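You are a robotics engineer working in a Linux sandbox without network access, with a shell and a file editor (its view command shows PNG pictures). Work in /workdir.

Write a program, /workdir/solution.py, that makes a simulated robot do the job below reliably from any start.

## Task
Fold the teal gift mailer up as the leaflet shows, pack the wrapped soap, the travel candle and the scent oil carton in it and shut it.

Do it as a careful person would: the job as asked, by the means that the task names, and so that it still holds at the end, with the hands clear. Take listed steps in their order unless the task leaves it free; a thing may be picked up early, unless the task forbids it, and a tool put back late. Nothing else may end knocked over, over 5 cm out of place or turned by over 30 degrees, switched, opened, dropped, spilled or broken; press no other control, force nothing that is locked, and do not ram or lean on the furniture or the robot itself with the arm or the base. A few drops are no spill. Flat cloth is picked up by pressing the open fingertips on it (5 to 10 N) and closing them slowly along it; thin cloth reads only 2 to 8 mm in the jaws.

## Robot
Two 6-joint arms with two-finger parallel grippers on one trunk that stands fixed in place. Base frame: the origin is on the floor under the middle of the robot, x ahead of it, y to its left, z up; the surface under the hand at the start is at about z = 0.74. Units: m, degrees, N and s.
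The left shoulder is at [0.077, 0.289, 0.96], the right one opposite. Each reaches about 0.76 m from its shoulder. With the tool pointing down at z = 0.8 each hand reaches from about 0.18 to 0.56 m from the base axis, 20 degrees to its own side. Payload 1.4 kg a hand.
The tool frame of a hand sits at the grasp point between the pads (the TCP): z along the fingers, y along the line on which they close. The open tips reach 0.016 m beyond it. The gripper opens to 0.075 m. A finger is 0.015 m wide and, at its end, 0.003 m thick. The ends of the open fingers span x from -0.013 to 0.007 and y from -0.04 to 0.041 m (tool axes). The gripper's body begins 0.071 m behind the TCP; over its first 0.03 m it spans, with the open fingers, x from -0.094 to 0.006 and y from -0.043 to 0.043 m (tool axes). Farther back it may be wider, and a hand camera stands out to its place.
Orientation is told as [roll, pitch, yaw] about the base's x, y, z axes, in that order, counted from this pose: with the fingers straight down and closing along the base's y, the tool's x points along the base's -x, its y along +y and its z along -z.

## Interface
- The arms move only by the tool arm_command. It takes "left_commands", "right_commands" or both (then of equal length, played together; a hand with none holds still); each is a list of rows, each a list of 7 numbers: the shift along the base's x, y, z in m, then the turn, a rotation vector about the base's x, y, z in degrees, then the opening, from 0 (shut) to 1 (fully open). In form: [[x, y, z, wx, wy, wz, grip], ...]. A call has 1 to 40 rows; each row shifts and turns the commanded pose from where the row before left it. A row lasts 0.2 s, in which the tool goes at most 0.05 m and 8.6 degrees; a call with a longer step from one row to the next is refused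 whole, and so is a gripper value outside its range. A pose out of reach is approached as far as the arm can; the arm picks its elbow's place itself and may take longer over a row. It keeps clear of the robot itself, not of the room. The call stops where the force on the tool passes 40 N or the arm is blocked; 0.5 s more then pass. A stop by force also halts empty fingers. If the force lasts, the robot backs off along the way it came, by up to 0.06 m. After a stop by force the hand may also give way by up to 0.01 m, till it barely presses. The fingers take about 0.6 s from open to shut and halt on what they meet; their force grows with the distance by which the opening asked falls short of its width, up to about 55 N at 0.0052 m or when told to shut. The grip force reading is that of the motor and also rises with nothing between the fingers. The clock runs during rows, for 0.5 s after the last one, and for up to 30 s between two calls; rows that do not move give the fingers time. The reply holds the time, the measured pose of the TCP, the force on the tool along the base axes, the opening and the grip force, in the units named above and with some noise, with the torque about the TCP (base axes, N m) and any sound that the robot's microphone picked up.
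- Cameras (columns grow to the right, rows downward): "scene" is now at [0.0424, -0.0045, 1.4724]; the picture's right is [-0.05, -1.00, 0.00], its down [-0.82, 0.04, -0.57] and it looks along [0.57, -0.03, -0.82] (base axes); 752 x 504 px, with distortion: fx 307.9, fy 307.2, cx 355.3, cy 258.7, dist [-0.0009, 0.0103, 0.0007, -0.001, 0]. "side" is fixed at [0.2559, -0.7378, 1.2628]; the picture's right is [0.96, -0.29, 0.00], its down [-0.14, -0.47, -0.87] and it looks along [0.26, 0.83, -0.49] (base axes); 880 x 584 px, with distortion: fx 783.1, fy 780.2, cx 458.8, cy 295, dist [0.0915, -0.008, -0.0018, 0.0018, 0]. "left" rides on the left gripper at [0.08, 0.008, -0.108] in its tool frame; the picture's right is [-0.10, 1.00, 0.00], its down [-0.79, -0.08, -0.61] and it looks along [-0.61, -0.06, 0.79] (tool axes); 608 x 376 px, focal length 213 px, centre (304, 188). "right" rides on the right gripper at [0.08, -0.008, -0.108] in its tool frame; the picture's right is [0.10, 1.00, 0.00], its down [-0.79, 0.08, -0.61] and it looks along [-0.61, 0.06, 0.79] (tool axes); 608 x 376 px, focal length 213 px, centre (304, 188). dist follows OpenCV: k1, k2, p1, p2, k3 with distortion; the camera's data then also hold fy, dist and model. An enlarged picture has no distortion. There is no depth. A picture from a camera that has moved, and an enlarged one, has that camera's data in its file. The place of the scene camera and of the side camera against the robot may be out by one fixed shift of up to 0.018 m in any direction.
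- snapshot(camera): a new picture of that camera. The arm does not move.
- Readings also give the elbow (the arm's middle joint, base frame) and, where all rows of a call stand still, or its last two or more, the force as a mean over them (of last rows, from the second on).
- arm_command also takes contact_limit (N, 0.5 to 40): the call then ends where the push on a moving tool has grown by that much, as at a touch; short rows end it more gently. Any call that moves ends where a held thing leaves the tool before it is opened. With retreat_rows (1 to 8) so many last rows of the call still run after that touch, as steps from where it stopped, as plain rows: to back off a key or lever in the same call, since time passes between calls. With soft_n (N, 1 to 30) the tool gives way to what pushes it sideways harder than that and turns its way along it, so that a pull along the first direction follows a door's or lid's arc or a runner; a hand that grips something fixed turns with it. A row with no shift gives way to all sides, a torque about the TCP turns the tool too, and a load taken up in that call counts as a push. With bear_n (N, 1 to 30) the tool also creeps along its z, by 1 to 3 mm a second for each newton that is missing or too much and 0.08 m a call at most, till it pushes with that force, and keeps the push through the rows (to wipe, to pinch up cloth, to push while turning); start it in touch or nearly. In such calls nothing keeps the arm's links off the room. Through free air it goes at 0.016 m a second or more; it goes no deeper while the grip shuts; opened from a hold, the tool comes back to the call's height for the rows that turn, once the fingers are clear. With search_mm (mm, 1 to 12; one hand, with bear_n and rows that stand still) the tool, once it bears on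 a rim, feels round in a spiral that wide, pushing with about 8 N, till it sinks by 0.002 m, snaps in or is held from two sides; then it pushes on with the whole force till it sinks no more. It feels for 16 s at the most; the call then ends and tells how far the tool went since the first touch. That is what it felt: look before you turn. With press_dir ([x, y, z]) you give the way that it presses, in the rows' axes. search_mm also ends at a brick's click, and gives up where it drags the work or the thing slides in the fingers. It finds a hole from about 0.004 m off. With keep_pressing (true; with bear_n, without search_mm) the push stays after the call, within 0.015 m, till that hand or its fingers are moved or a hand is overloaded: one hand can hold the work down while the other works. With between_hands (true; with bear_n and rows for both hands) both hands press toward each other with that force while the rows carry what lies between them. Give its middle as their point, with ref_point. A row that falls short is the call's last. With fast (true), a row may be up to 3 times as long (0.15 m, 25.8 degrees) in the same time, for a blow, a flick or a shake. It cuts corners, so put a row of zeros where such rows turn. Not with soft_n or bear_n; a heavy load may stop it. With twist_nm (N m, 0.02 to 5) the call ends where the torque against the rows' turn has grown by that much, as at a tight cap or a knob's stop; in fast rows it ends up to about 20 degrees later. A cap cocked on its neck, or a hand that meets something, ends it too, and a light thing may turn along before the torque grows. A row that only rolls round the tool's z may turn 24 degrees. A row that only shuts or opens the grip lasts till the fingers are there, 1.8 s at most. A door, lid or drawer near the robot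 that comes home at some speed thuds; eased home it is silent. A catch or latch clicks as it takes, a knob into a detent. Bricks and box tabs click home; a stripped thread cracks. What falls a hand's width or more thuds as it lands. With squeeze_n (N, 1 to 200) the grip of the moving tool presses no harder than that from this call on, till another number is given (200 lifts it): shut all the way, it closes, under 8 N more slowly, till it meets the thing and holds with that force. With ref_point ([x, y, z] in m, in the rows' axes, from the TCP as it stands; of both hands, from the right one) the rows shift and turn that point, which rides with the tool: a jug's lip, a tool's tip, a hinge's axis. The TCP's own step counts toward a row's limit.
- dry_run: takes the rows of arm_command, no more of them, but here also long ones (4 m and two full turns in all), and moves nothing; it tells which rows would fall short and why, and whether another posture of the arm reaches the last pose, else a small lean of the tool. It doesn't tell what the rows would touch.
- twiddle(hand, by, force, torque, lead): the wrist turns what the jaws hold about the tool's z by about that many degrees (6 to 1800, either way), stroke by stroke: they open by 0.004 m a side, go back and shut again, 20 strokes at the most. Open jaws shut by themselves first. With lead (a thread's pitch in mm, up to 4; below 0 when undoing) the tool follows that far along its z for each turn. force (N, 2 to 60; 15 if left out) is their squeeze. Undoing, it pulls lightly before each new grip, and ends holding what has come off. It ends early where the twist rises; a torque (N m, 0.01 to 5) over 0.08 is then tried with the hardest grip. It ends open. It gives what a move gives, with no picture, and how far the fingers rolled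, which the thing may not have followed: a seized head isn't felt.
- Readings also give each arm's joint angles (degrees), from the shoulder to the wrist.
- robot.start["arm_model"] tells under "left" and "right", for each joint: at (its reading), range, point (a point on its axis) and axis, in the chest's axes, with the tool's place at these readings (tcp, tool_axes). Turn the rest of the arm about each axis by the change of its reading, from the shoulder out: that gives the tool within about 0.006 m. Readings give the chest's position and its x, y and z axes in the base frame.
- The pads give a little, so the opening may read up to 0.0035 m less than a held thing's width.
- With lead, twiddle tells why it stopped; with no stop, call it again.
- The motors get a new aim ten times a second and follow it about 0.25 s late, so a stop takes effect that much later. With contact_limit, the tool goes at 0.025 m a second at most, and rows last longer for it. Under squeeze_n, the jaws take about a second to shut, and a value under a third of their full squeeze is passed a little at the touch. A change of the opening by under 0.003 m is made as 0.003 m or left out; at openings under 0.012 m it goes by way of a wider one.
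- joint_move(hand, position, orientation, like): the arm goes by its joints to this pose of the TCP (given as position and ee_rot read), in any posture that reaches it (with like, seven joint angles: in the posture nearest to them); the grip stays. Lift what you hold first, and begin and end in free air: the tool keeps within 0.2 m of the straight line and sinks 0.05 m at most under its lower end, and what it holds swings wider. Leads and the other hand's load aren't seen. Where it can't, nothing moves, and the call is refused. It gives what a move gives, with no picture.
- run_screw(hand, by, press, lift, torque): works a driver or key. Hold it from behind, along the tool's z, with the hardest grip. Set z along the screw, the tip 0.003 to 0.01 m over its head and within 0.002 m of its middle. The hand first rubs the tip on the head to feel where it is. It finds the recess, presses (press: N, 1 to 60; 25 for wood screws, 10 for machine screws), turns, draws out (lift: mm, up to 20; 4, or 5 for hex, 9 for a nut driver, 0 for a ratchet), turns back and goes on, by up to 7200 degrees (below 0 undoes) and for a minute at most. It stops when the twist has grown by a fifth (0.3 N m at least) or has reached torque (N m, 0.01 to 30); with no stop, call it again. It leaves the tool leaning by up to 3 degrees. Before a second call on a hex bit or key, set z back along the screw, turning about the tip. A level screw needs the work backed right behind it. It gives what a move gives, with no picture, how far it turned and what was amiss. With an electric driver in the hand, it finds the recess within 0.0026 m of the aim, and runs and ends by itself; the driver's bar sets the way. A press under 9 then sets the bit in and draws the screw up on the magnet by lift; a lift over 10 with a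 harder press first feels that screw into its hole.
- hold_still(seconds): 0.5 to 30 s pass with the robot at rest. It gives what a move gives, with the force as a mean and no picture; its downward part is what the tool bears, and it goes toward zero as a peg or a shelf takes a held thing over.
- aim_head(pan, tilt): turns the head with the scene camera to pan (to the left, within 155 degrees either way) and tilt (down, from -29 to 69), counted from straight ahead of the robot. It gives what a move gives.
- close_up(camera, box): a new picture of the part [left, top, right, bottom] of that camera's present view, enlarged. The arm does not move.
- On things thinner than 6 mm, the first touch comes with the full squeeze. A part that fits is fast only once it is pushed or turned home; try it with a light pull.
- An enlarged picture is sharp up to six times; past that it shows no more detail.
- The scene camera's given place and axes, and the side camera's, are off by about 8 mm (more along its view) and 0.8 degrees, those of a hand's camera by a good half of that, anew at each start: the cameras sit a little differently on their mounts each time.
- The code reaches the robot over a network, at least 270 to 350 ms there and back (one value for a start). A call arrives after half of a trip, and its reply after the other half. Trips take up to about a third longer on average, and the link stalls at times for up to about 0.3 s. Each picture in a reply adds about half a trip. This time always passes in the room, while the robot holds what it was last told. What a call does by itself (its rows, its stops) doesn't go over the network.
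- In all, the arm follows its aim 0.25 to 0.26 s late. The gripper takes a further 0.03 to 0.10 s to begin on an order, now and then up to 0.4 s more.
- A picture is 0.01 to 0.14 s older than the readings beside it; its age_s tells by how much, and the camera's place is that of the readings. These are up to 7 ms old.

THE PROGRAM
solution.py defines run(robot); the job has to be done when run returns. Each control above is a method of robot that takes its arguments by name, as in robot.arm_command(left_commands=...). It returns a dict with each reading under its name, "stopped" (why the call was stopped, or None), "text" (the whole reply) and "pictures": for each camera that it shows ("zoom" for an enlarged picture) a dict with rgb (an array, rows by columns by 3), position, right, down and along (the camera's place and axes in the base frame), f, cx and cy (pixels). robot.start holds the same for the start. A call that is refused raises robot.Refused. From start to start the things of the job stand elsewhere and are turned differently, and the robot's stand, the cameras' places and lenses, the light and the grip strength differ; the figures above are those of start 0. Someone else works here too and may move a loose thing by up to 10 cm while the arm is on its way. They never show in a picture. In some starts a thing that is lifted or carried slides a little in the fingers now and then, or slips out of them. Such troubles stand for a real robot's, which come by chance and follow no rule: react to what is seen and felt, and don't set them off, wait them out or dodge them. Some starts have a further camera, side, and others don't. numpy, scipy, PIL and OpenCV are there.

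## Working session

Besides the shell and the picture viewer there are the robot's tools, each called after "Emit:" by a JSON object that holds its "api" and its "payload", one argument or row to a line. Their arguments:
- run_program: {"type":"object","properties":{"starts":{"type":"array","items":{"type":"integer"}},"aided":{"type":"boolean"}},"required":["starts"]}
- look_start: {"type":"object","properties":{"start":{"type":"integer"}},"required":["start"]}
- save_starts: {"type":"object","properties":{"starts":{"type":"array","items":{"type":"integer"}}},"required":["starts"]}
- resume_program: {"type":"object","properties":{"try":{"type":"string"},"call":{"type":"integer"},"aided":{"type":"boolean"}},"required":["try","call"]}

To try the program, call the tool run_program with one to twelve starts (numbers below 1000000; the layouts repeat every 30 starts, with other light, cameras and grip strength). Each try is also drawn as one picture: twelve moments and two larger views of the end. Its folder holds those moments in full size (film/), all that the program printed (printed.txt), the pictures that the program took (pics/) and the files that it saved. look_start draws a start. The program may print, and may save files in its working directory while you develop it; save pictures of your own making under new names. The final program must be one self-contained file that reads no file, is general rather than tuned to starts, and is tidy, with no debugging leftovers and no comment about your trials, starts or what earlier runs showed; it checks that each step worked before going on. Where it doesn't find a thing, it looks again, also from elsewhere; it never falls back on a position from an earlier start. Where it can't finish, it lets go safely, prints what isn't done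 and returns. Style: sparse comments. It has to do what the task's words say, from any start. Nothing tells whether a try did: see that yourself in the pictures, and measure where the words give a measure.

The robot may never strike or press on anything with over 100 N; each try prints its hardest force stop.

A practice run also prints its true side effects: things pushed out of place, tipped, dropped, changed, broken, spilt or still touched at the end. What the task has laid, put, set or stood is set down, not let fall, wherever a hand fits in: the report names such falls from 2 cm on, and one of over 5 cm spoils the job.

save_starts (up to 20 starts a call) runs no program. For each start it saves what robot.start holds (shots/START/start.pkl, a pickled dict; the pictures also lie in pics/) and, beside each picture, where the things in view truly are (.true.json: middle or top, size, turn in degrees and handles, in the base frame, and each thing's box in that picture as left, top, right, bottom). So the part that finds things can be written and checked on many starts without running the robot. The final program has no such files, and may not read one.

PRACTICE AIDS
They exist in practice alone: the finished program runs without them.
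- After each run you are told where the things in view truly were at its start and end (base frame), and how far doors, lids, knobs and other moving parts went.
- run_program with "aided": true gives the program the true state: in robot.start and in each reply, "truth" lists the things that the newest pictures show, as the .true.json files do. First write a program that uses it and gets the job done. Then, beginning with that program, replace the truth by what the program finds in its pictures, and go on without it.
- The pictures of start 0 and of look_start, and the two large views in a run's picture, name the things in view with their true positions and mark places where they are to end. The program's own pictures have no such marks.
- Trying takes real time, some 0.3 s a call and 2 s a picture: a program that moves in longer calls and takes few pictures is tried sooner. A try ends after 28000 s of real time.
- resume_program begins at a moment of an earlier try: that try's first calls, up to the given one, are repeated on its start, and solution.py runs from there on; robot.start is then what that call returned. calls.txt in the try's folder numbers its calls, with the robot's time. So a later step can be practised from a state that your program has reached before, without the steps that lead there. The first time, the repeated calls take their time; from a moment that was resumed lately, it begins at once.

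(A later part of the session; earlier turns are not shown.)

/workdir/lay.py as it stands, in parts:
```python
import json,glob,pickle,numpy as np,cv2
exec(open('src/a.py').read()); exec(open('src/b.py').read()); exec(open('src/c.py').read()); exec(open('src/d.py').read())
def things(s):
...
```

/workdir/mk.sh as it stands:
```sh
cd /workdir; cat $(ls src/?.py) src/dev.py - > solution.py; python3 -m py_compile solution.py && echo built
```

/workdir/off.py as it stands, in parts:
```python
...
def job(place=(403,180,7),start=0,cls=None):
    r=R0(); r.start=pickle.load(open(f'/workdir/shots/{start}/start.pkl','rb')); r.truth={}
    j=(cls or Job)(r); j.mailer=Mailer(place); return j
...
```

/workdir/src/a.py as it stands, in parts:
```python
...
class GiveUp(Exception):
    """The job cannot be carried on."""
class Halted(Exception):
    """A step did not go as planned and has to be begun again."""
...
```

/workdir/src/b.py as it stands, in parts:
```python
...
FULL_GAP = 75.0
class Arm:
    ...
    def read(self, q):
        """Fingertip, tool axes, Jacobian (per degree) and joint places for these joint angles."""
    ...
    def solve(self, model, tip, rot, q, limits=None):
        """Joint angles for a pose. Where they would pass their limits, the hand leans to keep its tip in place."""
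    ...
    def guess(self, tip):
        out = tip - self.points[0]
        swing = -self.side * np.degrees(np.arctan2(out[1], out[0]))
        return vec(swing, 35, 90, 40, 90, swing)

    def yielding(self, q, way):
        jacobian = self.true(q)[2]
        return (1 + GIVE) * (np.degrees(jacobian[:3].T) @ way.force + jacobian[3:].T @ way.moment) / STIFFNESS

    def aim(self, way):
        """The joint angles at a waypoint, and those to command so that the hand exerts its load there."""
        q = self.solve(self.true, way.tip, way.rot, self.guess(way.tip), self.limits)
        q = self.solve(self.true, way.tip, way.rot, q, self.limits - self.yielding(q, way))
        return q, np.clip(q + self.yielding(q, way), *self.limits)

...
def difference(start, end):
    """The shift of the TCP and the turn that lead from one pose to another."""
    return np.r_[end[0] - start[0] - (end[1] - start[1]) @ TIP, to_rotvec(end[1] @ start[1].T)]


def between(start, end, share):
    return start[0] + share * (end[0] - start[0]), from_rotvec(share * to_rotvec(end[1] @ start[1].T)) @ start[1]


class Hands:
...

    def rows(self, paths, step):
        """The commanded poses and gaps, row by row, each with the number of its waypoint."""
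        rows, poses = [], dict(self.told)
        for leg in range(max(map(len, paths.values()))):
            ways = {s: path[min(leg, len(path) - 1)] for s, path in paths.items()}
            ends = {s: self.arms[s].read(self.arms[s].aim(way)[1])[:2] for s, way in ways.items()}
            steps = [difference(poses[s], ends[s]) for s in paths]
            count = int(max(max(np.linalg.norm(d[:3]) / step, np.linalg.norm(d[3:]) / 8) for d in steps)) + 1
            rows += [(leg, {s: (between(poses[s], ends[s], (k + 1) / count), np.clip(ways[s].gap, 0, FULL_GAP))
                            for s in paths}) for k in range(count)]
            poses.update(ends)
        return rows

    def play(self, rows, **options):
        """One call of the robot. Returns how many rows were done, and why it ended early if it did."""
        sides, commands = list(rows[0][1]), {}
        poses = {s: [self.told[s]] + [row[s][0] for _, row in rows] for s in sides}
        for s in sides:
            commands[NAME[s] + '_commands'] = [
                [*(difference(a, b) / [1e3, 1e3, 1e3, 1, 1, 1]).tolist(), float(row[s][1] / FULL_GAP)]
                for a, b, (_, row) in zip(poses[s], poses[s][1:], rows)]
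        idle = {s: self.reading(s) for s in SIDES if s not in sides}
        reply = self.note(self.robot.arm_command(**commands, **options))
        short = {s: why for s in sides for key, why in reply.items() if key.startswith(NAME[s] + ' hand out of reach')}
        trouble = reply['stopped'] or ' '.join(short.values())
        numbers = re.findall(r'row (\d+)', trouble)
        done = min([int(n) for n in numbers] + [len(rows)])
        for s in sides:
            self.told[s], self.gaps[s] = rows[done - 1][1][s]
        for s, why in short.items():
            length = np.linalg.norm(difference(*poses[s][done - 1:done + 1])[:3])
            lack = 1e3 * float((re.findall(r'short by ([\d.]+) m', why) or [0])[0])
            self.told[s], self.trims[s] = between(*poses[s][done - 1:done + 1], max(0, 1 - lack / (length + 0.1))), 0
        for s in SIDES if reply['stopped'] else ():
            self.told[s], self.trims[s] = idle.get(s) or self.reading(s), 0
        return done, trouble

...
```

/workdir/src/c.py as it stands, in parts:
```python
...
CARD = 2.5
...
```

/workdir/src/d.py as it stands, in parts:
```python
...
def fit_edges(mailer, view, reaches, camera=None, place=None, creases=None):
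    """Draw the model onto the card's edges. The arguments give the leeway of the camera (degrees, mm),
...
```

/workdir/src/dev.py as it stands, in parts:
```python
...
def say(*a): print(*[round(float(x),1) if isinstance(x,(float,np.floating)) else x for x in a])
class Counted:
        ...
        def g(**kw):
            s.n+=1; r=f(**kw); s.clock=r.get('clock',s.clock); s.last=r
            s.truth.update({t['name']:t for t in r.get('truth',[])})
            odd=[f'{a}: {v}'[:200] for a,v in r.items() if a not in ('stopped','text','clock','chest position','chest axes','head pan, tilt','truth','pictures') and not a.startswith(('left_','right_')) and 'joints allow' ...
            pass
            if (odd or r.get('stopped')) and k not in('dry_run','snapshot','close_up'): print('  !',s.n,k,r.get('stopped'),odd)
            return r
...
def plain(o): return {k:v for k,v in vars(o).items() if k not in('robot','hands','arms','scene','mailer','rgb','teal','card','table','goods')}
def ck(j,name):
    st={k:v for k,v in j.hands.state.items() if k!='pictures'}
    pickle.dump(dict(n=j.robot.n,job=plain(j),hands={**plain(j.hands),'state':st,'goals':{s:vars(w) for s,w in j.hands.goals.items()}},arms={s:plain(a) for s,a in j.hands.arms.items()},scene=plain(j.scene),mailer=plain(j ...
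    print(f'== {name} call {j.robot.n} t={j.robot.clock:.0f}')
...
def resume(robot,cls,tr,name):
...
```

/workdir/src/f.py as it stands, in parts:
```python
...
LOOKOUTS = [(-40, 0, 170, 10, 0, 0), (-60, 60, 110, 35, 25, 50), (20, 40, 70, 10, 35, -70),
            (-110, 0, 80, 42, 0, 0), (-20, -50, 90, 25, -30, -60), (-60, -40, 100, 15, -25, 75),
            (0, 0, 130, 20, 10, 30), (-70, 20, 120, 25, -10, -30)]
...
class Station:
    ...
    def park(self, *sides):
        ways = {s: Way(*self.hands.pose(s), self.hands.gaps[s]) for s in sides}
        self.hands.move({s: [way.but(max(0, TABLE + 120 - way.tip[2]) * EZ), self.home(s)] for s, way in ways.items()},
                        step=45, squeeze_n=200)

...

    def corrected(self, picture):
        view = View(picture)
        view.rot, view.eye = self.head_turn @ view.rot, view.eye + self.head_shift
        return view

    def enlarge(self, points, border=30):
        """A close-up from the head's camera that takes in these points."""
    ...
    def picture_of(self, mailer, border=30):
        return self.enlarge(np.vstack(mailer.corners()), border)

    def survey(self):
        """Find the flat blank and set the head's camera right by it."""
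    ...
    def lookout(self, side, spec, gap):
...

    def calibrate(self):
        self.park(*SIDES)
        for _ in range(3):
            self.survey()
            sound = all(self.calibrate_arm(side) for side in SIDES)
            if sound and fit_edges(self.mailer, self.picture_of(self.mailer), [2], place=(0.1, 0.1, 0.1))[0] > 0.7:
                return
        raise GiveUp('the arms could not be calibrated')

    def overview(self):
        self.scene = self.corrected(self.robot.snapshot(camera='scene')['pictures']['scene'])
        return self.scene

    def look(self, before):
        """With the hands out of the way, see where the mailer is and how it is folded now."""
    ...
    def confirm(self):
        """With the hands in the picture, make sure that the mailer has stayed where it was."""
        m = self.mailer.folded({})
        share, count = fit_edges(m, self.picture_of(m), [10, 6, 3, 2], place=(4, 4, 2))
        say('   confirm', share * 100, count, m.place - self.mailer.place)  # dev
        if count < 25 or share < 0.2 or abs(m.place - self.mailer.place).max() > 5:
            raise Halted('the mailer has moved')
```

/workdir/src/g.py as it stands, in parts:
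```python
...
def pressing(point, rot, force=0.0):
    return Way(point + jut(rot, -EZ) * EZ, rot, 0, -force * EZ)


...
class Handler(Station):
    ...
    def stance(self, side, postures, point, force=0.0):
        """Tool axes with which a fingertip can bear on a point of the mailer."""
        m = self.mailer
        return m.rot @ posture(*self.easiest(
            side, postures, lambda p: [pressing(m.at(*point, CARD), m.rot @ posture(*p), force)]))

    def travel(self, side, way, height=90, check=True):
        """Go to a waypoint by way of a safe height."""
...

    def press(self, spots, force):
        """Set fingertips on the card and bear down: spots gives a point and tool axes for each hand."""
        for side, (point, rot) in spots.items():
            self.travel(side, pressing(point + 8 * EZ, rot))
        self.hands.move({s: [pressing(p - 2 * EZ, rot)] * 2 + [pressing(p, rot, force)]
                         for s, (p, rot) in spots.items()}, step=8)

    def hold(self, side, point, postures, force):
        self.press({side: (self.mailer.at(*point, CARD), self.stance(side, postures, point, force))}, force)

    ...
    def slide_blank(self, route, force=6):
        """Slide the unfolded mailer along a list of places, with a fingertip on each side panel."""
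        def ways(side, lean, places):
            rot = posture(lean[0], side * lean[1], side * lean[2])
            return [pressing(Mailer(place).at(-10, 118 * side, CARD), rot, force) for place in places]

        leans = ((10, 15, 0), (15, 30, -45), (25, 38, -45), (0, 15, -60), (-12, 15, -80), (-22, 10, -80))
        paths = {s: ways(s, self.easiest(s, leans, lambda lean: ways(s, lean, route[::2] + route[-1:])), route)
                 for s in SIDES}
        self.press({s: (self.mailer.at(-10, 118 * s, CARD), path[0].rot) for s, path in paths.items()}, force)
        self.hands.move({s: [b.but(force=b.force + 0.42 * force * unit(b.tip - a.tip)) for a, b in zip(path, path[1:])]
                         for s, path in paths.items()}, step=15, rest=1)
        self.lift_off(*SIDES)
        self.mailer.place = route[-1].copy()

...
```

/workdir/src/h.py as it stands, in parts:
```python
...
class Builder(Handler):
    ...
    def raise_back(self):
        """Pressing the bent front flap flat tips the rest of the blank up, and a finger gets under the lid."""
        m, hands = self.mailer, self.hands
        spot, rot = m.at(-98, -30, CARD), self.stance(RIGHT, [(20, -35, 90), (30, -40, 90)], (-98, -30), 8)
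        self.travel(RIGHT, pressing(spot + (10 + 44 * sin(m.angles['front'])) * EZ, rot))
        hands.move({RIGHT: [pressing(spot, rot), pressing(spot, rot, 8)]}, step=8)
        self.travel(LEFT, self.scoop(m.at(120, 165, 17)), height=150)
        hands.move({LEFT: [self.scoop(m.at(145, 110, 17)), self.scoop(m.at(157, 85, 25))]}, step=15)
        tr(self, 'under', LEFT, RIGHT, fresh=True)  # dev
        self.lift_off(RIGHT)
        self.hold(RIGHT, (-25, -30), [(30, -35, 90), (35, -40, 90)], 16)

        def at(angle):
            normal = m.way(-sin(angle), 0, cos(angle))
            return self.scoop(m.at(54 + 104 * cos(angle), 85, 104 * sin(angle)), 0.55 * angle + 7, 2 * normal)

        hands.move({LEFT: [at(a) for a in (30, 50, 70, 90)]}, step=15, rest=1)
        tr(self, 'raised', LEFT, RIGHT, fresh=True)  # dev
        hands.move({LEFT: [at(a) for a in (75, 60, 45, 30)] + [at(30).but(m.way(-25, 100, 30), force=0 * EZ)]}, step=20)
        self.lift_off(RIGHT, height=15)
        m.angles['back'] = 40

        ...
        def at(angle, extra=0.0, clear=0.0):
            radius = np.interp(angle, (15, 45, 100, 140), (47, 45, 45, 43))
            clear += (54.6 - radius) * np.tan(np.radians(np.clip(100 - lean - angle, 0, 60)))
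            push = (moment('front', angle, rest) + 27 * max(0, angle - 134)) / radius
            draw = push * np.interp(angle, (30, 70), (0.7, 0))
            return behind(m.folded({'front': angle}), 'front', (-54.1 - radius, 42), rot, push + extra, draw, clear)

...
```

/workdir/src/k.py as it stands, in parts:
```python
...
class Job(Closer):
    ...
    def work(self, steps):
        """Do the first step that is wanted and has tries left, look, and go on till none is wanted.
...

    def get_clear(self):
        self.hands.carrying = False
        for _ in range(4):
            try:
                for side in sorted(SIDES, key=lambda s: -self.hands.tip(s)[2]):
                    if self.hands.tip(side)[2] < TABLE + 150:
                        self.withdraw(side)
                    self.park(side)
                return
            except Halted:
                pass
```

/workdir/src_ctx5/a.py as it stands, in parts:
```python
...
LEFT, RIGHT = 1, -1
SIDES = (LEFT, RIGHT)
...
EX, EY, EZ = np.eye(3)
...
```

```bash
cd /workdir; cat >> src/dev.py <<'E'
def dev_goods(j):
    P=[1e3*np.array(j.robot.truth[n]['centre']) for n in ('wrapped soap','travel candle','scent oil carton')]
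    v=j.enlarge(P,90); s=j.overview()
    pickle.dump(dict(view=plain(v),rgb=v.rgb.astype('uint8'),scene=plain(s),srgb=s.rgb.astype('uint8'),truth={n:t for n,t in j.robot.truth.items() if 'mailer ' not in n},place=j.mailer.place),open(f'goods_{j.robot.n:03d}.pkl','wb'))
E
sh mk.sh <<'E'
def run(robot):
    j=Job(Counted(robot)); CHEAT[0]=8
    j.calibrate(); dev_goods(j)
    try: j.work(j.folding_steps)
    except GiveUp as e: print('GIVEUP',e)
    ck(j,'boxed')
E
cat p.sh
```

```text
built
r=$(ls -d runs/* | tail -1); echo $r; sed -n "${1:-1},${2:-200}p" $r/printed.txt | cut -c1-${3:-175}
```

Emit:
{"api": "run_program", "payload": {
  "starts": [3],
  "aided": true
}}

```text
start 3: the program crashed; ended at 60 s after 29 calls; force stops 0; side effects: none; picture: runs/047_start3/film.png
truly, at the start (base frame, m): teal gift mailer middle [0.424, 0.196, 0.741], turned -98.0 degrees; wrapped soap middle [0.323, -0.21, 0.759], turned -77.0 degrees; teal gift mailer inside top [0.428, 0.195, 0.743], turned -98.0 degrees; travel candle middle [0.413, -0.198, 0.761], turned -80.0 degrees; scent oil carton middle [0.495, -0.176, 0.761], turned -85.0 degrees; teal gift mailer right front ear middle [0.33, 0.094, 0.741], turned to -0.0 degrees (shut 90.0, open 0.0); teal gift mailer right outer wall middle [0.408, 0.076, 0.741], turned to -0.0 degrees (shut 90.0, open 0.0); teal gift mailer right wall top middle [0.404, 0.045, 0.741], turned to 0.0 degrees (shut 90.0, open 0.0); teal gift mailer front wall middle [0.344, 0.207, 0.741], turned to 0.0 degrees (shut 90.0, open 0.0); teal gift mailer right inner wall middle [0.4, 0.015, 0.741], turned to 0.0 degrees (shut 90.0, open 0.0); teal gift mailer right back ear middle [0.489, 0.073, 0.741], turned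 to 0.0 degrees (shut 90.0, open 0.0); teal gift mailer back wall middle [0.505, 0.185, 0.741], turned to -0.0 degrees (shut 90.0, open 0.0); teal gift mailer left front ear middle [0.36, 0.319, 0.741], turned to -0.0 degrees (shut 90.0, open 0.0); teal gift mailer left outer wall middle [0.44, 0.316, 0.741], turned to -0.0 degrees (shut 90.0, open 0.0); teal gift mailer right lid wing middle [0.572, 0.073, 0.741], turned to 0.0 degrees (shut 90.0, open 0.0); teal gift mailer left wall top middle [0.444, 0.346, 0.741], turned to 0.0 degrees (shut 90.0, open 0.0)
truly, at the end (base frame, m): teal gift mailer middle [0.424, 0.196, 0.741], turned -98.0 degrees; wrapped soap middle [0.323, -0.21, 0.759], turned -77.0 degrees; teal gift mailer inside top [0.428, 0.195, 0.743], turned -98.0 degrees; travel candle middle [0.413, -0.198, 0.761], turned -80.0 degrees; scent oil carton middle [0.495, -0.176, 0.761], turned -85.0 degrees; teal gift mailer front wall middle [0.344, 0.207, 0.741], turned to 0.0 degrees (shut 90.0, open 0.0); teal gift mailer right front ear middle [0.33, 0.094, 0.741], turned to -0.0 degrees (shut 90.0, open 0.0); teal gift mailer right outer wall middle [0.408, 0.076, 0.741], turned to -0.0 degrees (shut 90.0, open 0.0); teal gift mailer right wall top middle [0.404, 0.045, 0.741], turned to 0.0 degrees (shut 90.0, open 0.0); teal gift mailer left front ear middle [0.36, 0.319, 0.741], turned to -0.0 degrees (shut 90.0, open 0.0); teal gift mailer back wall middle [0.505, 0.185, 0.741], turned to -0.0 degrees (shut 90.0, open 0.0); teal gift mailer right inner wall middle [0.4, 0.015, 0.741], turned to 0.0 degrees (shut 90.0, open 0.0); teal gift mailer right back ear middle [0.489, 0.073, 0.741], turned to 0.0 degrees (shut 90.0, open 0.0); teal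 gift mailer left outer wall middle [0.44, 0.316, 0.741], turned to -0.0 degrees (shut 90.0, open 0.0); teal gift mailer left wall top middle [0.444, 0.346, 0.741], turned to 0.0 degrees (shut 90.0, open 0.0); teal gift mailer left back ear middle [0.519, 0.298, 0.741], turned to 0.0 degrees (shut 90.0, open 0.0)
truly, parts that move: teal gift mailer right front ear turns from 90 (shut) to 0 (open) degrees: -0 at the start, -0 to -0 on the way, -0 at the end; teal gift mailer right outer wall turns from 90 (shut) to 0 (open) degrees: -0 at the start, -0 to -0 on the way, -0 at the end; teal gift mailer right wall top turns from 90 (shut) to 0 (open) degrees: 0 at the start, 0 to 0 on the way, 0 at the end; teal gift mailer front wall turns from 90 (shut) to 0 (open) degrees: 0 at the start, 0 to 0 on the way, 0 at the end; teal gift mailer right inner wall turns from 90 (shut) to 0 (open) degrees: 0 at the start, 0 to 0 on the way, 0 at the end; teal gift mailer right back ear turns from 90 (shut) to 0 (open) degrees: 0 at the start, 0 to 0 on the way, 0 at the end; teal gift mailer back wall turns from 90 (shut) to 0 (open) degrees: -0 at the start, -0 to -0 on the way, -0 at the end; teal gift mailer left front ear turns from 90 (shut) to 0 (open) degrees: -0 at the start, -0 to -0 on the way, -0 at the end
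calibrated 1 [1.3 2.7 0.8 1.2 2.9 2.3] 3 [-1.2 -0.3  0.7 -1.9 -1.9 -1.7] [-7.6 15.6  2.8] [ 8.2 -0.9 -4.8]
  ! 29 arm_command None ["right hand out of reach, approached as far as the arm can: row 3 (row 3: the arm can't take that pose from this posture; short by 0.001 m and 4.0 degrees)"]
Traceback (most recent call last):
  File "solution.py", line 1678, in run
    j.calibrate(); dev_goods(j)
    ~~~~~~~~~~~^^
  File "solution.py", line 826, in calibrate
    sound = all(self.calibrate_arm(side) for side in SIDES)
  File "solution.py", line 826, in <genexpr>
    sound = all(self.calibrate_arm(side) for side in SIDES)
                ~~~~~~~~~~~~~~~~~~^^^^^^
  File "solution.py", line 809, in calibrate_arm
    hands.move({side: way}, step=45, rest=3)
    ~~~~~~~~~~^^^^^^^^^^^^^^^^^^^^^^^^^^^^^^
  File "solution.py", line 273, in move
    raise Halted(trouble)
<run_path>.Halted: row 3 (row 3: the arm can't take that pose from this posture; short by 0.001 m and 4.0 degrees)
```

```bash
cd /workdir; python3 - <<'E'
s=open('src/b.py').read()
old=s[s.index("    def rows(self"):s.index("    def play(self")]
new='''    def rows(self, paths, step):
        """The commanded poses and gaps, row by row, each with the number of its waypoint."""
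        def longest(pairs, step, angle):
            steps = np.array([difference(a, b) for a, b in pairs]).reshape(-1, 2, 3)
            return (np.linalg.norm(steps, axis=2) / [step, angle]).max()

        rows, poses = [], dict(self.told)
        for leg in range(max(map(len, paths.values()))):
            ways = {s: path[min(leg, len(path) - 1)] for s, path in paths.items()}
            ends = {s: self.arms[s].read(self.arms[s].aim(way)[1])[:2] for s, way in ways.items()}
            least = int(longest([(poses[s], ends[s]) for s in paths], step, 8)) + 1
            for count in range(least, 4 * least + 4):
                lines = {s: [poses[s]] + [self.arms[s].nearest(*between(poses[s], ends[s], k / count))
                                          for k in range(1, count)] + [ends[s]] for s in paths}
                if longest([pair for line in lines.values() for pair in zip(line, line[1:])], 49, 8.5) < 1:
                    break
            else:
                raise Halted('there is no smooth way')
            rows += [(leg, {s: (lines[s][k + 1], np.clip(ways[s].gap, 0, FULL_GAP)) for s in paths}) for k in range(count)]
            poses.update(ends)
        return rows

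'''
s=s.replace(old,new)
s=s.replace('''    def yielding(self''','''    def nearest(self, tip, rot):
        return self.read(self.solve(self.read, tip, rot, self.guess(tip), self.limits))[:2]

    def yielding(self''')
open('src/b.py','w').write(s)
s=open('src/k.py').read()
old=s[s.index("\n    def get_clear"):]
s=s.replace(old,''); open('src/k.py','w').write(s)
f=open('src/f.py').read()
f=f.replace("    def corrected(self",old[1:]+"\n    def corrected(self")
old=f[f.index("    def calibrate(self)"):f.index("    def overview")]
f=f.replace(old,'''    def calibrate(self):
        for _ in range(4):
            try:
                self.park(*SIDES)
                self.survey()
                if all(map(self.calibrate_arm, SIDES)) and fit_edges(
                        self.mailer, self.picture_of(self.mailer), [2], place=(0.1, 0.1, 0.1))[0] > 0.7:
                    return
            except Halted as why:
                say('   HALTED', why)  # dev
                self.get_clear()
        raise GiveUp('the arms could not be calibrated')

''')
open('src/f.py','w').write(f)
E
sh mk.sh <<'E'
def run(robot):
    j=Job(Counted(robot)); CHEAT[0]=8
    j.calibrate(); dev_goods(j)
    try: j.work(j.folding_steps)
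    except GiveUp as e: print('GIVEUP',e)
    ck(j,'boxed')
E
cat > t7.py <<'E'
from off import *
import time
j=job((424,196,-8),3); h=j.hands; t=time.time()
for s in SIDES:
  for i,spec in enumerate(LOOKOUTS):
    w=j.lookout(s,spec,0); r=h.rows({s:[w]},45); h.told[s]=r[-1][1][s][0]; print(len(r),end=' ')
print(time.time()-t)
E
python3 t7.py
```

```text
built
3 8 15 10 11 18 7 8 13 8 15 10 11 18 7 8 0.40226173400878906
```

Emit:
{"api": "run_program", "payload": {
  "starts": [3],
  "aided": true
}}

```text
start 3: the program ran to its end; ended at 285 s after 116 calls; force stops 0; side effects: none; picture: runs/048_start3/film.png
truly, at the start (base frame, m): teal gift mailer middle [0.424, 0.196, 0.741], turned -98.0 degrees; wrapped soap middle [0.323, -0.21, 0.759], turned -77.0 degrees; teal gift mailer inside top [0.428, 0.195, 0.743], turned -98.0 degrees; travel candle middle [0.413, -0.198, 0.761], turned -80.0 degrees; scent oil carton middle [0.495, -0.176, 0.761], turned -85.0 degrees; teal gift mailer right front ear middle [0.33, 0.094, 0.741], turned to -0.0 degrees (shut 90.0, open 0.0); teal gift mailer right outer wall middle [0.408, 0.076, 0.741], turned to -0.0 degrees (shut 90.0, open 0.0); teal gift mailer right wall top middle [0.404, 0.045, 0.741], turned to 0.0 degrees (shut 90.0, open 0.0); teal gift mailer front wall middle [0.344, 0.207, 0.741], turned to 0.0 degrees (shut 90.0, open 0.0); teal gift mailer right inner wall middle [0.4, 0.015, 0.741], turned to 0.0 degrees (shut 90.0, open 0.0); teal gift mailer right back ear middle [0.489, 0.073, 0.741], turned to 0.0 degrees (shut 90.0, open 0.0); teal gift mailer back wall middle [0.505, 0.185, 0.741], turned to -0.0 degrees (shut 90.0, open 0.0); teal gift mailer left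 front ear middle [0.36, 0.319, 0.741], turned to -0.0 degrees (shut 90.0, open 0.0); teal gift mailer left outer wall middle [0.44, 0.316, 0.741], turned to -0.0 degrees (shut 90.0, open 0.0); teal gift mailer right lid wing middle [0.572, 0.073, 0.741], turned to 0.0 degrees (shut 90.0, open 0.0); teal gift mailer left wall top middle [0.444, 0.346, 0.741], turned to 0.0 degrees (shut 90.0, open 0.0)
truly, at the end (base frame, m): teal gift mailer middle [0.394, 0.103, 0.742], turned -81.0 degrees; wrapped soap middle [0.323, -0.21, 0.759], turned -77.0 degrees; teal gift mailer inside top [0.398, 0.104, 0.743], turned -81.0 degrees; travel candle middle [0.413, -0.198, 0.761], turned -80.0 degrees; scent oil carton middle [0.495, -0.176, 0.761], turned -85.0 degrees; teal gift mailer left inner wall middle [0.364, 0.283, 0.742], turned to -0.0 degrees (shut 90.0, open 0.0); teal gift mailer left wall top middle [0.369, 0.253, 0.742], turned to 0.1 degrees (shut 90.0, open 0.0); teal gift mailer left front ear middle [0.298, 0.203, 0.751], turned to 0.1 degrees (shut 90.0, open 0.0); teal gift mailer left outer wall middle [0.374, 0.223, 0.742], turned to -0.0 degrees (shut 90.0, open 0.0); gift goods board middle [0.412, -0.194, 0.744], turned -80.0 degrees; teal gift mailer left back ear middle [0.454, 0.228, 0.742], turned to 0.0 degrees (shut 90.0, open 0.0); teal gift mailer front wall middle [0.315, 0.09, 0.752], turned to 21.6 degrees (shut 90.0, open 0.0); teal gift mailer left lid wing middle [0.537, 0.23, 0.742], turned to 0.6 degrees (shut 90.0, open 0.0); teal gift mailer back wall middle [0.474, 0.117, 0.742], turned to 0.0 degrees (shut 90.0, open 0.0); teal gift mailer right inner wall middle [0.423, -0.076, 0.742], turned to -0.0 degrees (shut 90.0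, open 0.0)
truly, parts that move: teal gift mailer right front ear turns from 90 (shut) to 0 (open) degrees: -0 at the start, -0 to -0 on the way, 0 at the end; teal gift mailer right outer wall turns from 90 (shut) to 0 (open) degrees: -0 at the start, -0 to 0.3 on the way, -0 at the end; teal gift mailer right wall top turns from 90 (shut) to 0 (open) degrees: 0 at the start, 0 to 0.1 on the way, 0.1 at the end; teal gift mailer front wall turns from 90 (shut) to 0 (open) degrees: 0 at the start, 0 to 61.6 on the way, 21.6 at the end; teal gift mailer right inner wall turns from 90 (shut) to 0 (open) degrees: 0 at the start, 0 to 0 on the way, -0 at the end; teal gift mailer right back ear turns from 90 (shut) to 0 (open) degrees: 0 at the start, 0 to 0 on the way, 0 at the end; teal gift mailer back wall turns from 90 (shut) to 0 (open) degrees: -0 at the start, -0.1 to 0.1 on the way, 0 at the end; teal gift mailer left front ear turns from 90 (shut) to 0 (open) degrees: -0 at the start, -0 to 0.1 on the way, 0.1 at the end
calibrated 1 [1.4 2.7 1.  0.9 3.1 2.2] 3 [-1.2 -0.3  0.8 -2.  -1.9 -1.6] [-7.5 15.8  2.6] [ 7.9 -0.8 -5.1]
calibrated -1 [0.8 1.8 2.7 1.3 5.8 2.1] 3 [ 0.1  0.1  0.1 -2.4 -0.9 -0.9] [-8.3 12.5 -0.2] [-2.9  1.1  0.4]
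== slide1 call 34 t=69
   route [422.5 213.8  -7.1] [404. 116.   6.] 6
   confirm 92.8 320 [ 0. -0. -0.]
   confirm 66.7 230 [-0.  -0.1 -0. ]
  look 43 [405.7 133.2   3.6] 0.98/329 Lto=3 | off [-0.3 17.2  0.6] Lto 3!=0
== pry_front1 call 43 t=92
   confirm 75.1 253 [-0.1 -0.   0. ]
  pinched 59.7 l:[-81.  50.   2.] F[ -2.4  -0.  -28.2] |  |  
  rocked 48.6 l:[-76.  49.  21.] F[ -2.9  -0.  -22.4] | front=12 |  
  look 51 [406.  132.9   3.6] 0.97/324 front=11 Lto=-1 | off [-1.  17.9  0.6] 
== pry_front2 call 51 t=112
   confirm 73.7 246 [-0.1 -0.   0. ]
  pinched 57.3 l:[-82.  51.   2.] F[ -2.4   0.  -28.4] |  |  
  rocked 50.1 l:[-78.  51.  26.] F[ -2.4  -0.  -21.5] | front=54 |  
  look 59 [406.4 132.6   3.6] 0.94/313 front=22 Lin=3 | off [-0.6 17.6  0.6] Lin 3!=-0
== raise_back1 call 59 t=133
   confirm 75.4 251 [-0.  -0.1  0. ]
   confirm 6.0 20 [5.7 0.6 0.7]
   HALTED the mailer has moved
  look 69 [402.2 132.6   5. ] 0.94/314 front=17 | off [-0.8 17.6  1. ] Lin 4!=-0
== pry_front3 call 69 t=160
   confirm 70.1 234 [-0.1  0.   0. ]
  pinched 55.5 l:[-81.  54.   2.] F[ -2.6  -0.3 -28. ] | front=18 |  
  rocked 48.6 l:[-77.  53.  25.] F[ -2.3  -0.4 -21.7] | front=62 |  
  look 77 [402.2 132.3   5. ] 0.93/309 front=27 | off [-0.8 17.3  1. ] 
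== raise_back2 call 77 t=181
   confirm 75.1 250 [-0.  0.  0.]
   confirm 6.9 23 [8.2 1.1 2. ]
   HALTED the mailer has moved
  look 87 [395.4 131.4   7.9] 0.93/311 front=20 | off [-0.6 17.4  0.9] 
== raise_back3 call 87 t=208
   confirm 75.4 251 [0. 0. 0.]
   confirm 7.2 24 [6.7 1.2 1.8]
   HALTED the mailer has moved
  look 97 [389.6 130.3   9.8] 0.93/310 Rin=3 | off [-0.4 17.3  0.8] 
== raise_back4 call 97 t=236
   confirm 76.0 253 [-0.1 -0.   0. ]
   confirm 6.9 23 [6.8 2.5 1.7]
   HALTED the mailer has moved
  look 107 [384.  127.8  12.2] 0.93/302  | off [ 0.  17.8  0.2] 
== slide2 call 107 t=263
   route [384.  127.8  12.2] [404. 116.   6.] 3
   confirm 83.8 274 [-0.1 -0.   0. ]
   confirm 74.6 244 [-0.1 -0.   0. ]
  look 116 [393.2 120.9   9.9] 0.93/310  | off [-0.8 17.9  0.9] 
GIVEUP the back wall does not come up
== boxed call 116 t=284
```

```bash
cd /workdir; python3 - <<'E'
s=open('src/g.py').read()
s=s.replace("def press(self, spots, force):","def press(self, spots, force, check=True):").replace("self.travel(side, pressing(point + 8 * EZ, rot))","self.travel(side, pressing(point + 8 * EZ, rot), check=check)")
s=s.replace("def hold(self, side, point, postures, force):","def hold(self, side, point, postures, force, check=True):").replace("point, force))}, force)","point, force))}, force, check)")
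s=s.replace("b.force + 0.42 * force * unit","b.force + (0.42 * force + 2) * unit")
open('src/g.py','w').write(s)
s=open('src/h.py').read()
s=s.replace("17)), height=150)","17)), height=150, check=False)").replace("(35, -40, 90)], 16)","(35, -40, 90)], 16, check=False)")
s=s.replace("m.at(-98, -30, CARD), self.stance(RIGHT, [(20, -35, 90), (30, -40, 90)], (-98, -30), 8)","m.at(-88, -30, CARD), self.stance(RIGHT, [(20, -35, 90), (30, -40, 90)], (-88, -30), 8)").replace("(10 + 44 * sin","(10 + 40 * sin")
open('src/h.py','w').write(s)
s=open('src/f.py').read()
s=s.replace("        say('   confirm', share * 100, count, m.place - self.mailer.place)  # dev","        if share < 0.4 or abs(m.place - self.mailer.place).max() > 2: say('   confirm', share * 100, count, m.place - self.mailer.place)  # dev")
open('src/f.py','w').write(s)
E
cat > r.sh <<'E'
# usage: sh r.sh TRY CKNAME 'python statements before work' 'steps'
sh mk.sh <<F
def run(robot):
    j=resume(robot,Job,'$1','$2'); CHEAT[0]=8
    $3
    try: ${4:-j.work(j.folding_steps)}
    except GiveUp as e: print('GIVEUP',e)
    except Stop: return
    ck(j,'end')
F
E
sh r.sh 048_start3 raise_back1 pass
```

```text
built
```

Emit:
{"api": "resume_program", "payload": {
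  "try": "048_start3",
  "call": 59,
  "aided": true
}}

```text
start 3: the program ran to its end; ended at 613 s after 193 calls; force stops 0; side effects: none; picture: runs/049_start3/film.png
truly, at the start (base frame, m): teal gift mailer middle [0.424, 0.196, 0.741], turned -98.0 degrees; wrapped soap middle [0.323, -0.21, 0.759], turned -77.0 degrees; teal gift mailer inside top [0.428, 0.195, 0.743], turned -98.0 degrees; travel candle middle [0.413, -0.198, 0.761], turned -80.0 degrees; scent oil carton middle [0.495, -0.176, 0.761], turned -85.0 degrees; teal gift mailer right front ear middle [0.33, 0.094, 0.741], turned to -0.0 degrees (shut 90.0, open 0.0); teal gift mailer right outer wall middle [0.408, 0.076, 0.741], turned to -0.0 degrees (shut 90.0, open 0.0); teal gift mailer right wall top middle [0.404, 0.045, 0.741], turned to 0.0 degrees (shut 90.0, open 0.0); teal gift mailer front wall middle [0.344, 0.207, 0.741], turned to 0.0 degrees (shut 90.0, open 0.0); teal gift mailer right inner wall middle [0.4, 0.015, 0.741], turned to 0.0 degrees (shut 90.0, open 0.0); teal gift mailer right back ear middle [0.489, 0.073, 0.741], turned to 0.0 degrees (shut 90.0, open 0.0); teal gift mailer back wall middle [0.505, 0.185, 0.741], turned to -0.0 degrees (shut 90.0, open 0.0); teal gift mailer left front ear middle [0.36, 0.319, 0.741], turned to -0.0 degrees (shut 90.0, open 0.0); teal gift mailer left outer wall middle [0.44, 0.316, 0.741], turned to -0.0 degrees (shut 90.0, open 0.0); teal gift mailer right lid wing middle [0.572, 0.073, 0.741], turned to 0.0 degrees (shut 90.0, open 0.0); teal gift mailer left wall top middle [0.444, 0.346, 0.741], turned to 0.0 degrees (shut 90.0, open 0.0)
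truly, at the end (base frame, m): teal gift mailer middle [0.422, 0.127, 0.741], turned -86.0 degrees; wrapped soap middle [0.323, -0.21, 0.759], turned -77.0 degrees; teal gift mailer inside top [0.426, 0.127, 0.743], turned -86.0 degrees; travel candle middle [0.413, -0.198, 0.761], turned -80.0 degrees; scent oil carton middle [0.495, -0.176, 0.761], turned -85.0 degrees; teal gift mailer left inner wall middle [0.411, 0.308, 0.742], turned to 0.2 degrees (shut 90.0, open 0.0); teal gift mailer left wall top middle [0.413, 0.278, 0.742], turned to 0.3 degrees (shut 90.0, open 0.0); teal gift mailer left front ear middle [0.383, 0.219, 0.77], turned to 78.7 degrees (shut 90.0, open 0.0); teal gift mailer left lid wing middle [0.471, 0.232, 0.85], turned to 11.2 degrees (shut 90.0, open 0.0); teal gift mailer left outer wall middle [0.415, 0.247, 0.742], turned to 0.0 degrees (shut 90.0, open 0.0); teal gift mailer left back ear middle [0.448, 0.219, 0.769], turned to 89.5 degrees (shut 90.0, open 0.0); gift goods board middle [0.412, -0.194, 0.744], turned -80.0 degrees; teal gift mailer front wall middle [0.366, 0.123, 0.769], turned to 84.2 degrees (shut 90.0, open 0.0); teal gift mailer tuck flap middle [0.483, 0.131, 0.925], turned to 0.0 degrees (shut 90.0, open 0.0); teal gift mailer lid middle [0.481, 0.13, 0.849], turned to 1.0 degrees (shut 90.0, open 0.0); teal gift mailer back wall middle [0.478, 0.13, 0.769], turned to 87.0 degrees (shut 90.0, open 0.0)
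truly, parts that move: teal gift mailer right front ear turns from 90 (shut) to 0 (open) degrees: -0 at the start, -41.1 to 166.2 on the way, 89.1 at the end; teal gift mailer right outer wall turns from 90 (shut) to 0 (open) degrees: -0 at the start, -0.1 to 90.5 on the way, 51.8 at the end; teal gift mailer right wall top turns from 90 (shut) to 0 (open) degrees: 0 at the start, -0.6 to 92 on the way, 50.6 at the end; teal gift mailer front wall turns from 90 (shut) to 0 (open) degrees: 0 at the start, 0 to 150.5 on the way, 84.2 at the end; teal gift mailer right inner wall turns from 90 (shut) to 0 (open) degrees: 0 at the start, -0.3 to 73.2 on the way, 32.8 at the end; teal gift mailer right back ear turns from 90 (shut) to 0 (open) degrees: 0 at the start, -37.4 to 164.4 on the way, 88.4 at the end; teal gift mailer back wall turns from 90 (shut) to 0 (open) degrees: -0 at the start, -0 to 151.6 on the way, 87 at the end; teal gift mailer left front ear turns from 90 (shut) to 0 (open) degrees: -0 at the start, -41.1 to 172 on the way, 78.7 at the end
ront=84 back=89 Lbaea=90 Lwi=11 |  
  rocked 54.6 r:[ -11. -172.   23.] F[  0.2  -3.1 -20.9] | Rfrea=89 Rto=8 Rin=26 |  
  look 176 [408.9 131.2   2.2] 0.75/279 Rto=-4 Rin=13 | off [-1.1 17.2  0.2] lid 5!=1
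== roll_side-1 call 176 t=435
  rolled r:[  0. -85.  53.] F[-0.8 -1.1 -2.6] | back=88 Lfrea=79 Rou=87 Rto=81 Rin=36 | [412. 118.   3.] 
  astride 16.8 r:[  2. -83.  37.] F[ 1.2  0.2 -6. ] | Rbaea=90 Rou=90 Rto=92 Rin=68 | [412. 117.   3.] 
  pinched 16.5 r:[  2. -83.  37.] F[ 1.7  0.4 -7.2] | Rto=91 Rin=70 | [412. 118.   3.] 
   HALTED the side wall is not in the jaws
  look 193 [410.7 134.7   3.7] 0.79/299 Lfrea=81 Rou=50 Rto=49 Rin=40 | off [-1.3 17.7  0.7] back 84!=88 lid 6!=1
== fold_ears2 call 193 t=476
   HALTED the wall is not in the jaws
  look 201 [419.7 144.7   4.3] 0.77/305 Lto=-2 Rou=41 Rto=58 Rin=31 | off [-1.3 17.7  0.3] lid 5!=1
== roll_side-2 call 201 t=496
  rolled r:[  -3. -106.   62.] F[ 2.3  2.4 -9.6] | front=92 Rfrea=136 Rbaea=88 Rou=76 Rto=74 Rin=39 | [421. 127.   4.] 
  astride 12.9 r:[ -1. -96.  63.] F[  5.8   3.6 -16.1] | Rfrea=127 Rto=81 Rin=31 | [421. 127.   4.] 
  pinched 0.9 r:[  1. -96.  63.] F[  6.4   3.8 -17.2] | front=90 Rfrea=116 Rou=80 Rto=89 Rin=18 | [421. 127.   4.] 
   HALTED the side wall is not in the jaws
  look 218 [420.3 144.4   4.2] 0.75/298 back=84 Rou=50 Rto=51 Rin=34 | off [-1.7 17.4  0.2] back 84!=87 lid 5!=1 Lto -3!=0 Lin 4!=0
== roll_side-3 call 218 t=535
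  rolled r:[ -3. -97.  60.] F[ 1.9  1.3 -7.9] | front=92 Rfrea=133 Rou=77 Rto=70 Rin=44 | [422. 127.   4.] 
  astride 13.2 r:[  0. -84.  63.] F[  5.8   2.7 -15.3] | front=84 Rfrea=91 Rbaea=91 Rou=90 Rto=79 Rin=39 | [422. 127.   4.] 
  pinched 0.0 r:[  4. -76.  34.] F[ 0.8 -0.9 -4.8] | Rfrea=89 Rbaea=89 Rou=89 Rto=90 Rin=73 | [422. 127.   4.] 
   HALTED the side wall is not in the jaws
  look 235 [420.6 144.2   4.1] 0.81/305 Rin=41 | off [-1.4 17.2  0.1] back 84!=87 lid 5!=1
== roll_side-4 call 235 t=574
  rolled r:[  -3. -102.   62.] F[ 2.   1.9 -9.1] | front=92 Rfrea=134 Rbaea=88 Rou=77 Rto=70 Rin=44 | [422. 127.   4.] 
  astride 13.5 r:[ -0. -93.  63.] F[  5.9   3.5 -15.9] | front=90 Rfrea=123 Rou=79 Rto=83 Rin=27 | [422. 127.   4.] 
  pinched 0.6 r:[  1. -87.  63.] F[  5.9   2.9 -16.4] | front=91 Rbaea=91 Rou=90 Rto=88 Rin=16 | [422. 127.   4.] 
   HALTED the side wall is not in the jaws
  look 252 [421.  144.1   4.1] 0.76/300 Rin=34 | off [-1.  17.1  0.1] back 84!=87 lid 5!=1 Lto -4!=0 Lin 5!=0
GIVEUP a side wall does not lock
== end call 252 t=612
```

```bash
cd /workdir; sh p.sh 1 45 200
```

```text
runs/049_start3
== raise_back1 call 59 t=0
  under l:[153.  71.  61.] F[ 1.4 -1.3 -0.3] r:[-85. -26.  10.] F[-0.3 -0.4 -8. ] | front=15 | [401. 114.   5.] 
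  raised l:[ 28.  69. 117.] F[-1.6 -1.2  0.7] r:[-22. -25.  11.] F[ -0.3  -0.5 -16.4] | front=18 back=90 lid=5 Lwi=21 Rou=1 | [405. 115.   4.] 
  look 74 [404.4 132.3   4.4] 0.92/293 front=17 back=41 Lin=3 Lwi=5 Rbaea=10 | off [-0.6 17.3  0.4] Lwi 5!=11
== fold_front1 call 74 t=173
  peak l:[-13.  42.  29.] F[  9.9  -0.7 -20.3] r:[ 21. -36.   6.] F[ -0.3   0.3 -22.9] | front=150 back=41 lid=1 Lfrea=-41 Lwi=11 Rfrea=-41 | [409. 114.   3.] 
  look 93 [408.3 131.1   3.1] 0.86/339 front=82 tuck=4 Lfrea=-19 Rfrea=-20 Rwi=-4 | off [-0.7 17.1  0.1] Lin 4!=-0 Lwi 5!=11
== fold_back1 call 93 t=216
  peak l:[12. 60. 32.] F[ -8.   -0.8 -18.3] r:[ -15. -121.    4.] F[ -0.1  -0.3 -22.5] | front=84 back=152 lid=3 Lfrea=-21 Lbaea=-37 Lwi=10 Rfrea=-21 Rbaea=-37 Rou=-0 | [409. 113.   2.] 
  look 112 [408.3 130.9   2.9] 0.69/264 front=77 back=90 tuck=-0 Lbaea=-22 Rbaea=-21 Rto=4 | off [-0.7 17.9  0.9] Lfrea -17!=-21 Lwi 4!=10
== fold_ears-1 call 112 t=261
  ear 86 r:[ 17. -93.  17.] F[-0.3  0.4  0.2] | front=79 back=89 lid=1 Lbaea=-21 Rbaea=90 | [409. 113.   2.] 
   confirm 31.5 117 [ 0.4 -0.  -0.1]
  ear 164 r:[-46. -57.  20.] F[-1.   0.8 -0.6] | front=77 Rfrea=166 Rbaea=46 | [409. 113.   2.] 
   confirm 28.6 100 [ 0.1 -0.2 -0.1]
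  ear 164 r:[ 48. -53.  25.] F[ 0.6  0.2 -0.3] | back=75 Rfrea=89 Rbaea=164 | [409. 113.   2.] 
  look 133 [408.  130.7   2.7] 0.74/262 back=74 Lto=-3 Lwi=8 Rfrea=89 Rbaea=89 Rwi=0 | off [-1.  17.7  0.7] Lto -3!=0 Lin 4!=0
== fold_ears1 call 133 t=316
  ear 86 l:[21. 95. 26.] F[ 0.2 -1.5 -0.7] | Lbaea=88 Rfrea=87 Rbaea=88 | [409. 113.   2.] 
   confirm 33.3 113 [0.1 0.2 0. ]
  ear 164 l:[-47.  57.  20.] F[-0.9 -0.7 -0.4] | front=75 Lfrea=172 Lbaea=45 | [409. 113.   2.] 
   confirm 31.5 105 [-0.1  0.2  0.1]
  ear 164 l:[51. 56. 25.] F[ 3.3 -1.6 -3.3] | back=74 Lfrea=93 Lbaea=168 | [409. 113.   2.] 
  look 154 [408.  130.8   2.8] 0.79/270 front=74 back=71 lid=4 Lfrea=94 Lbaea=90 Rto=-1 | off [-1.  17.8  0.8] back 71!=74 lid 4!=1
== square_walls1 call 154 t=370
   confirm 22.2 76 [-1.4  0.6  0.7]
  look 168 [409.1 131.7   2.7] 0.75/276 front=83 back=87 Lto=0 Lwi=11 | off [-0.9 17.7  0.7] lid 5!=2
== pry_side-1 call 168 t=411
  pinched 63.0 r:[ -11. -179.    2.] F[ -1.3  -2.9 -25.4] | front=84 back=89 Lbaea=90 Lwi=11 |  
  rocked 54.6 r:[ -11. -172.   23.] F[  0.2  -3.1 -20.9] | Rfrea=89 Rto=8 Rin=26 |  
  look 176 [408.9 131.2   2.2] 0.75/279 Rto=-4 Rin=13 | off [-1.1 17.2  0.2] lid 5!=1
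== roll_side-1 call 176 t=435
  rolled r:[  0. -85.  53.] F[-0.8 -1.1 -2.6] | back=88 Lfrea=79 Rou=87 Rto=81 Rin=36 | [412. 118.   3.] 
  astride 16.8 r:[  2. -83.  37.] F[ 1.2  0.2 -6. ] | Rbaea=90 Rou=90 Rto=92 Rin=68 | [412. 117.   3.] 
  pinched 16.5 r:[  2. -83.  37.] F[ 1.7  0.4 -7.2] | Rto=91 Rin=70 | [412. 118.   3.] 
   HALTED the side wall is not in the jaws
  look 193 [410.7 134.7   3.7] 0.79/299 Lfrea=81 Rou=50 Rto=49 Rin=40 | off [-1.3 17.7  0.7] back 84!=88 lid 6!=1
== fold_ears2 call 193 t=476
   HALTED the wall is not in the jaws
  look 201 [419.7 144.7   4.3] 0.77/305 Lto=-2 Rou=41 Rto=58 Rin=31 | off [-1.3 17.7  0.3] lid 5!=1
== roll_side-2 call 201 t=496
  rolled r:[  -3. -106.   62.] F[ 2.3  2.4 -9.6] | front=92 Rfrea=136 Rbaea=88 Rou=76 Rto=74 Rin=39 | [421. 127.   4.] 
  astride 12.9 r:[ -1. -96.  63.] F[  5.8   3.6 -16.1] | Rfrea=127 Rto=81 Rin=31 | [421. 127.   4.] 
  pinched 0.9 r:[  1. -96.  63.] F[  6.4   3.8 -17.2] | front=90 Rfrea=116 Rou=80 Rto=89 Rin=18 | [421. 127.   4.] 
   HALTED the side wall is not in the jaws
```

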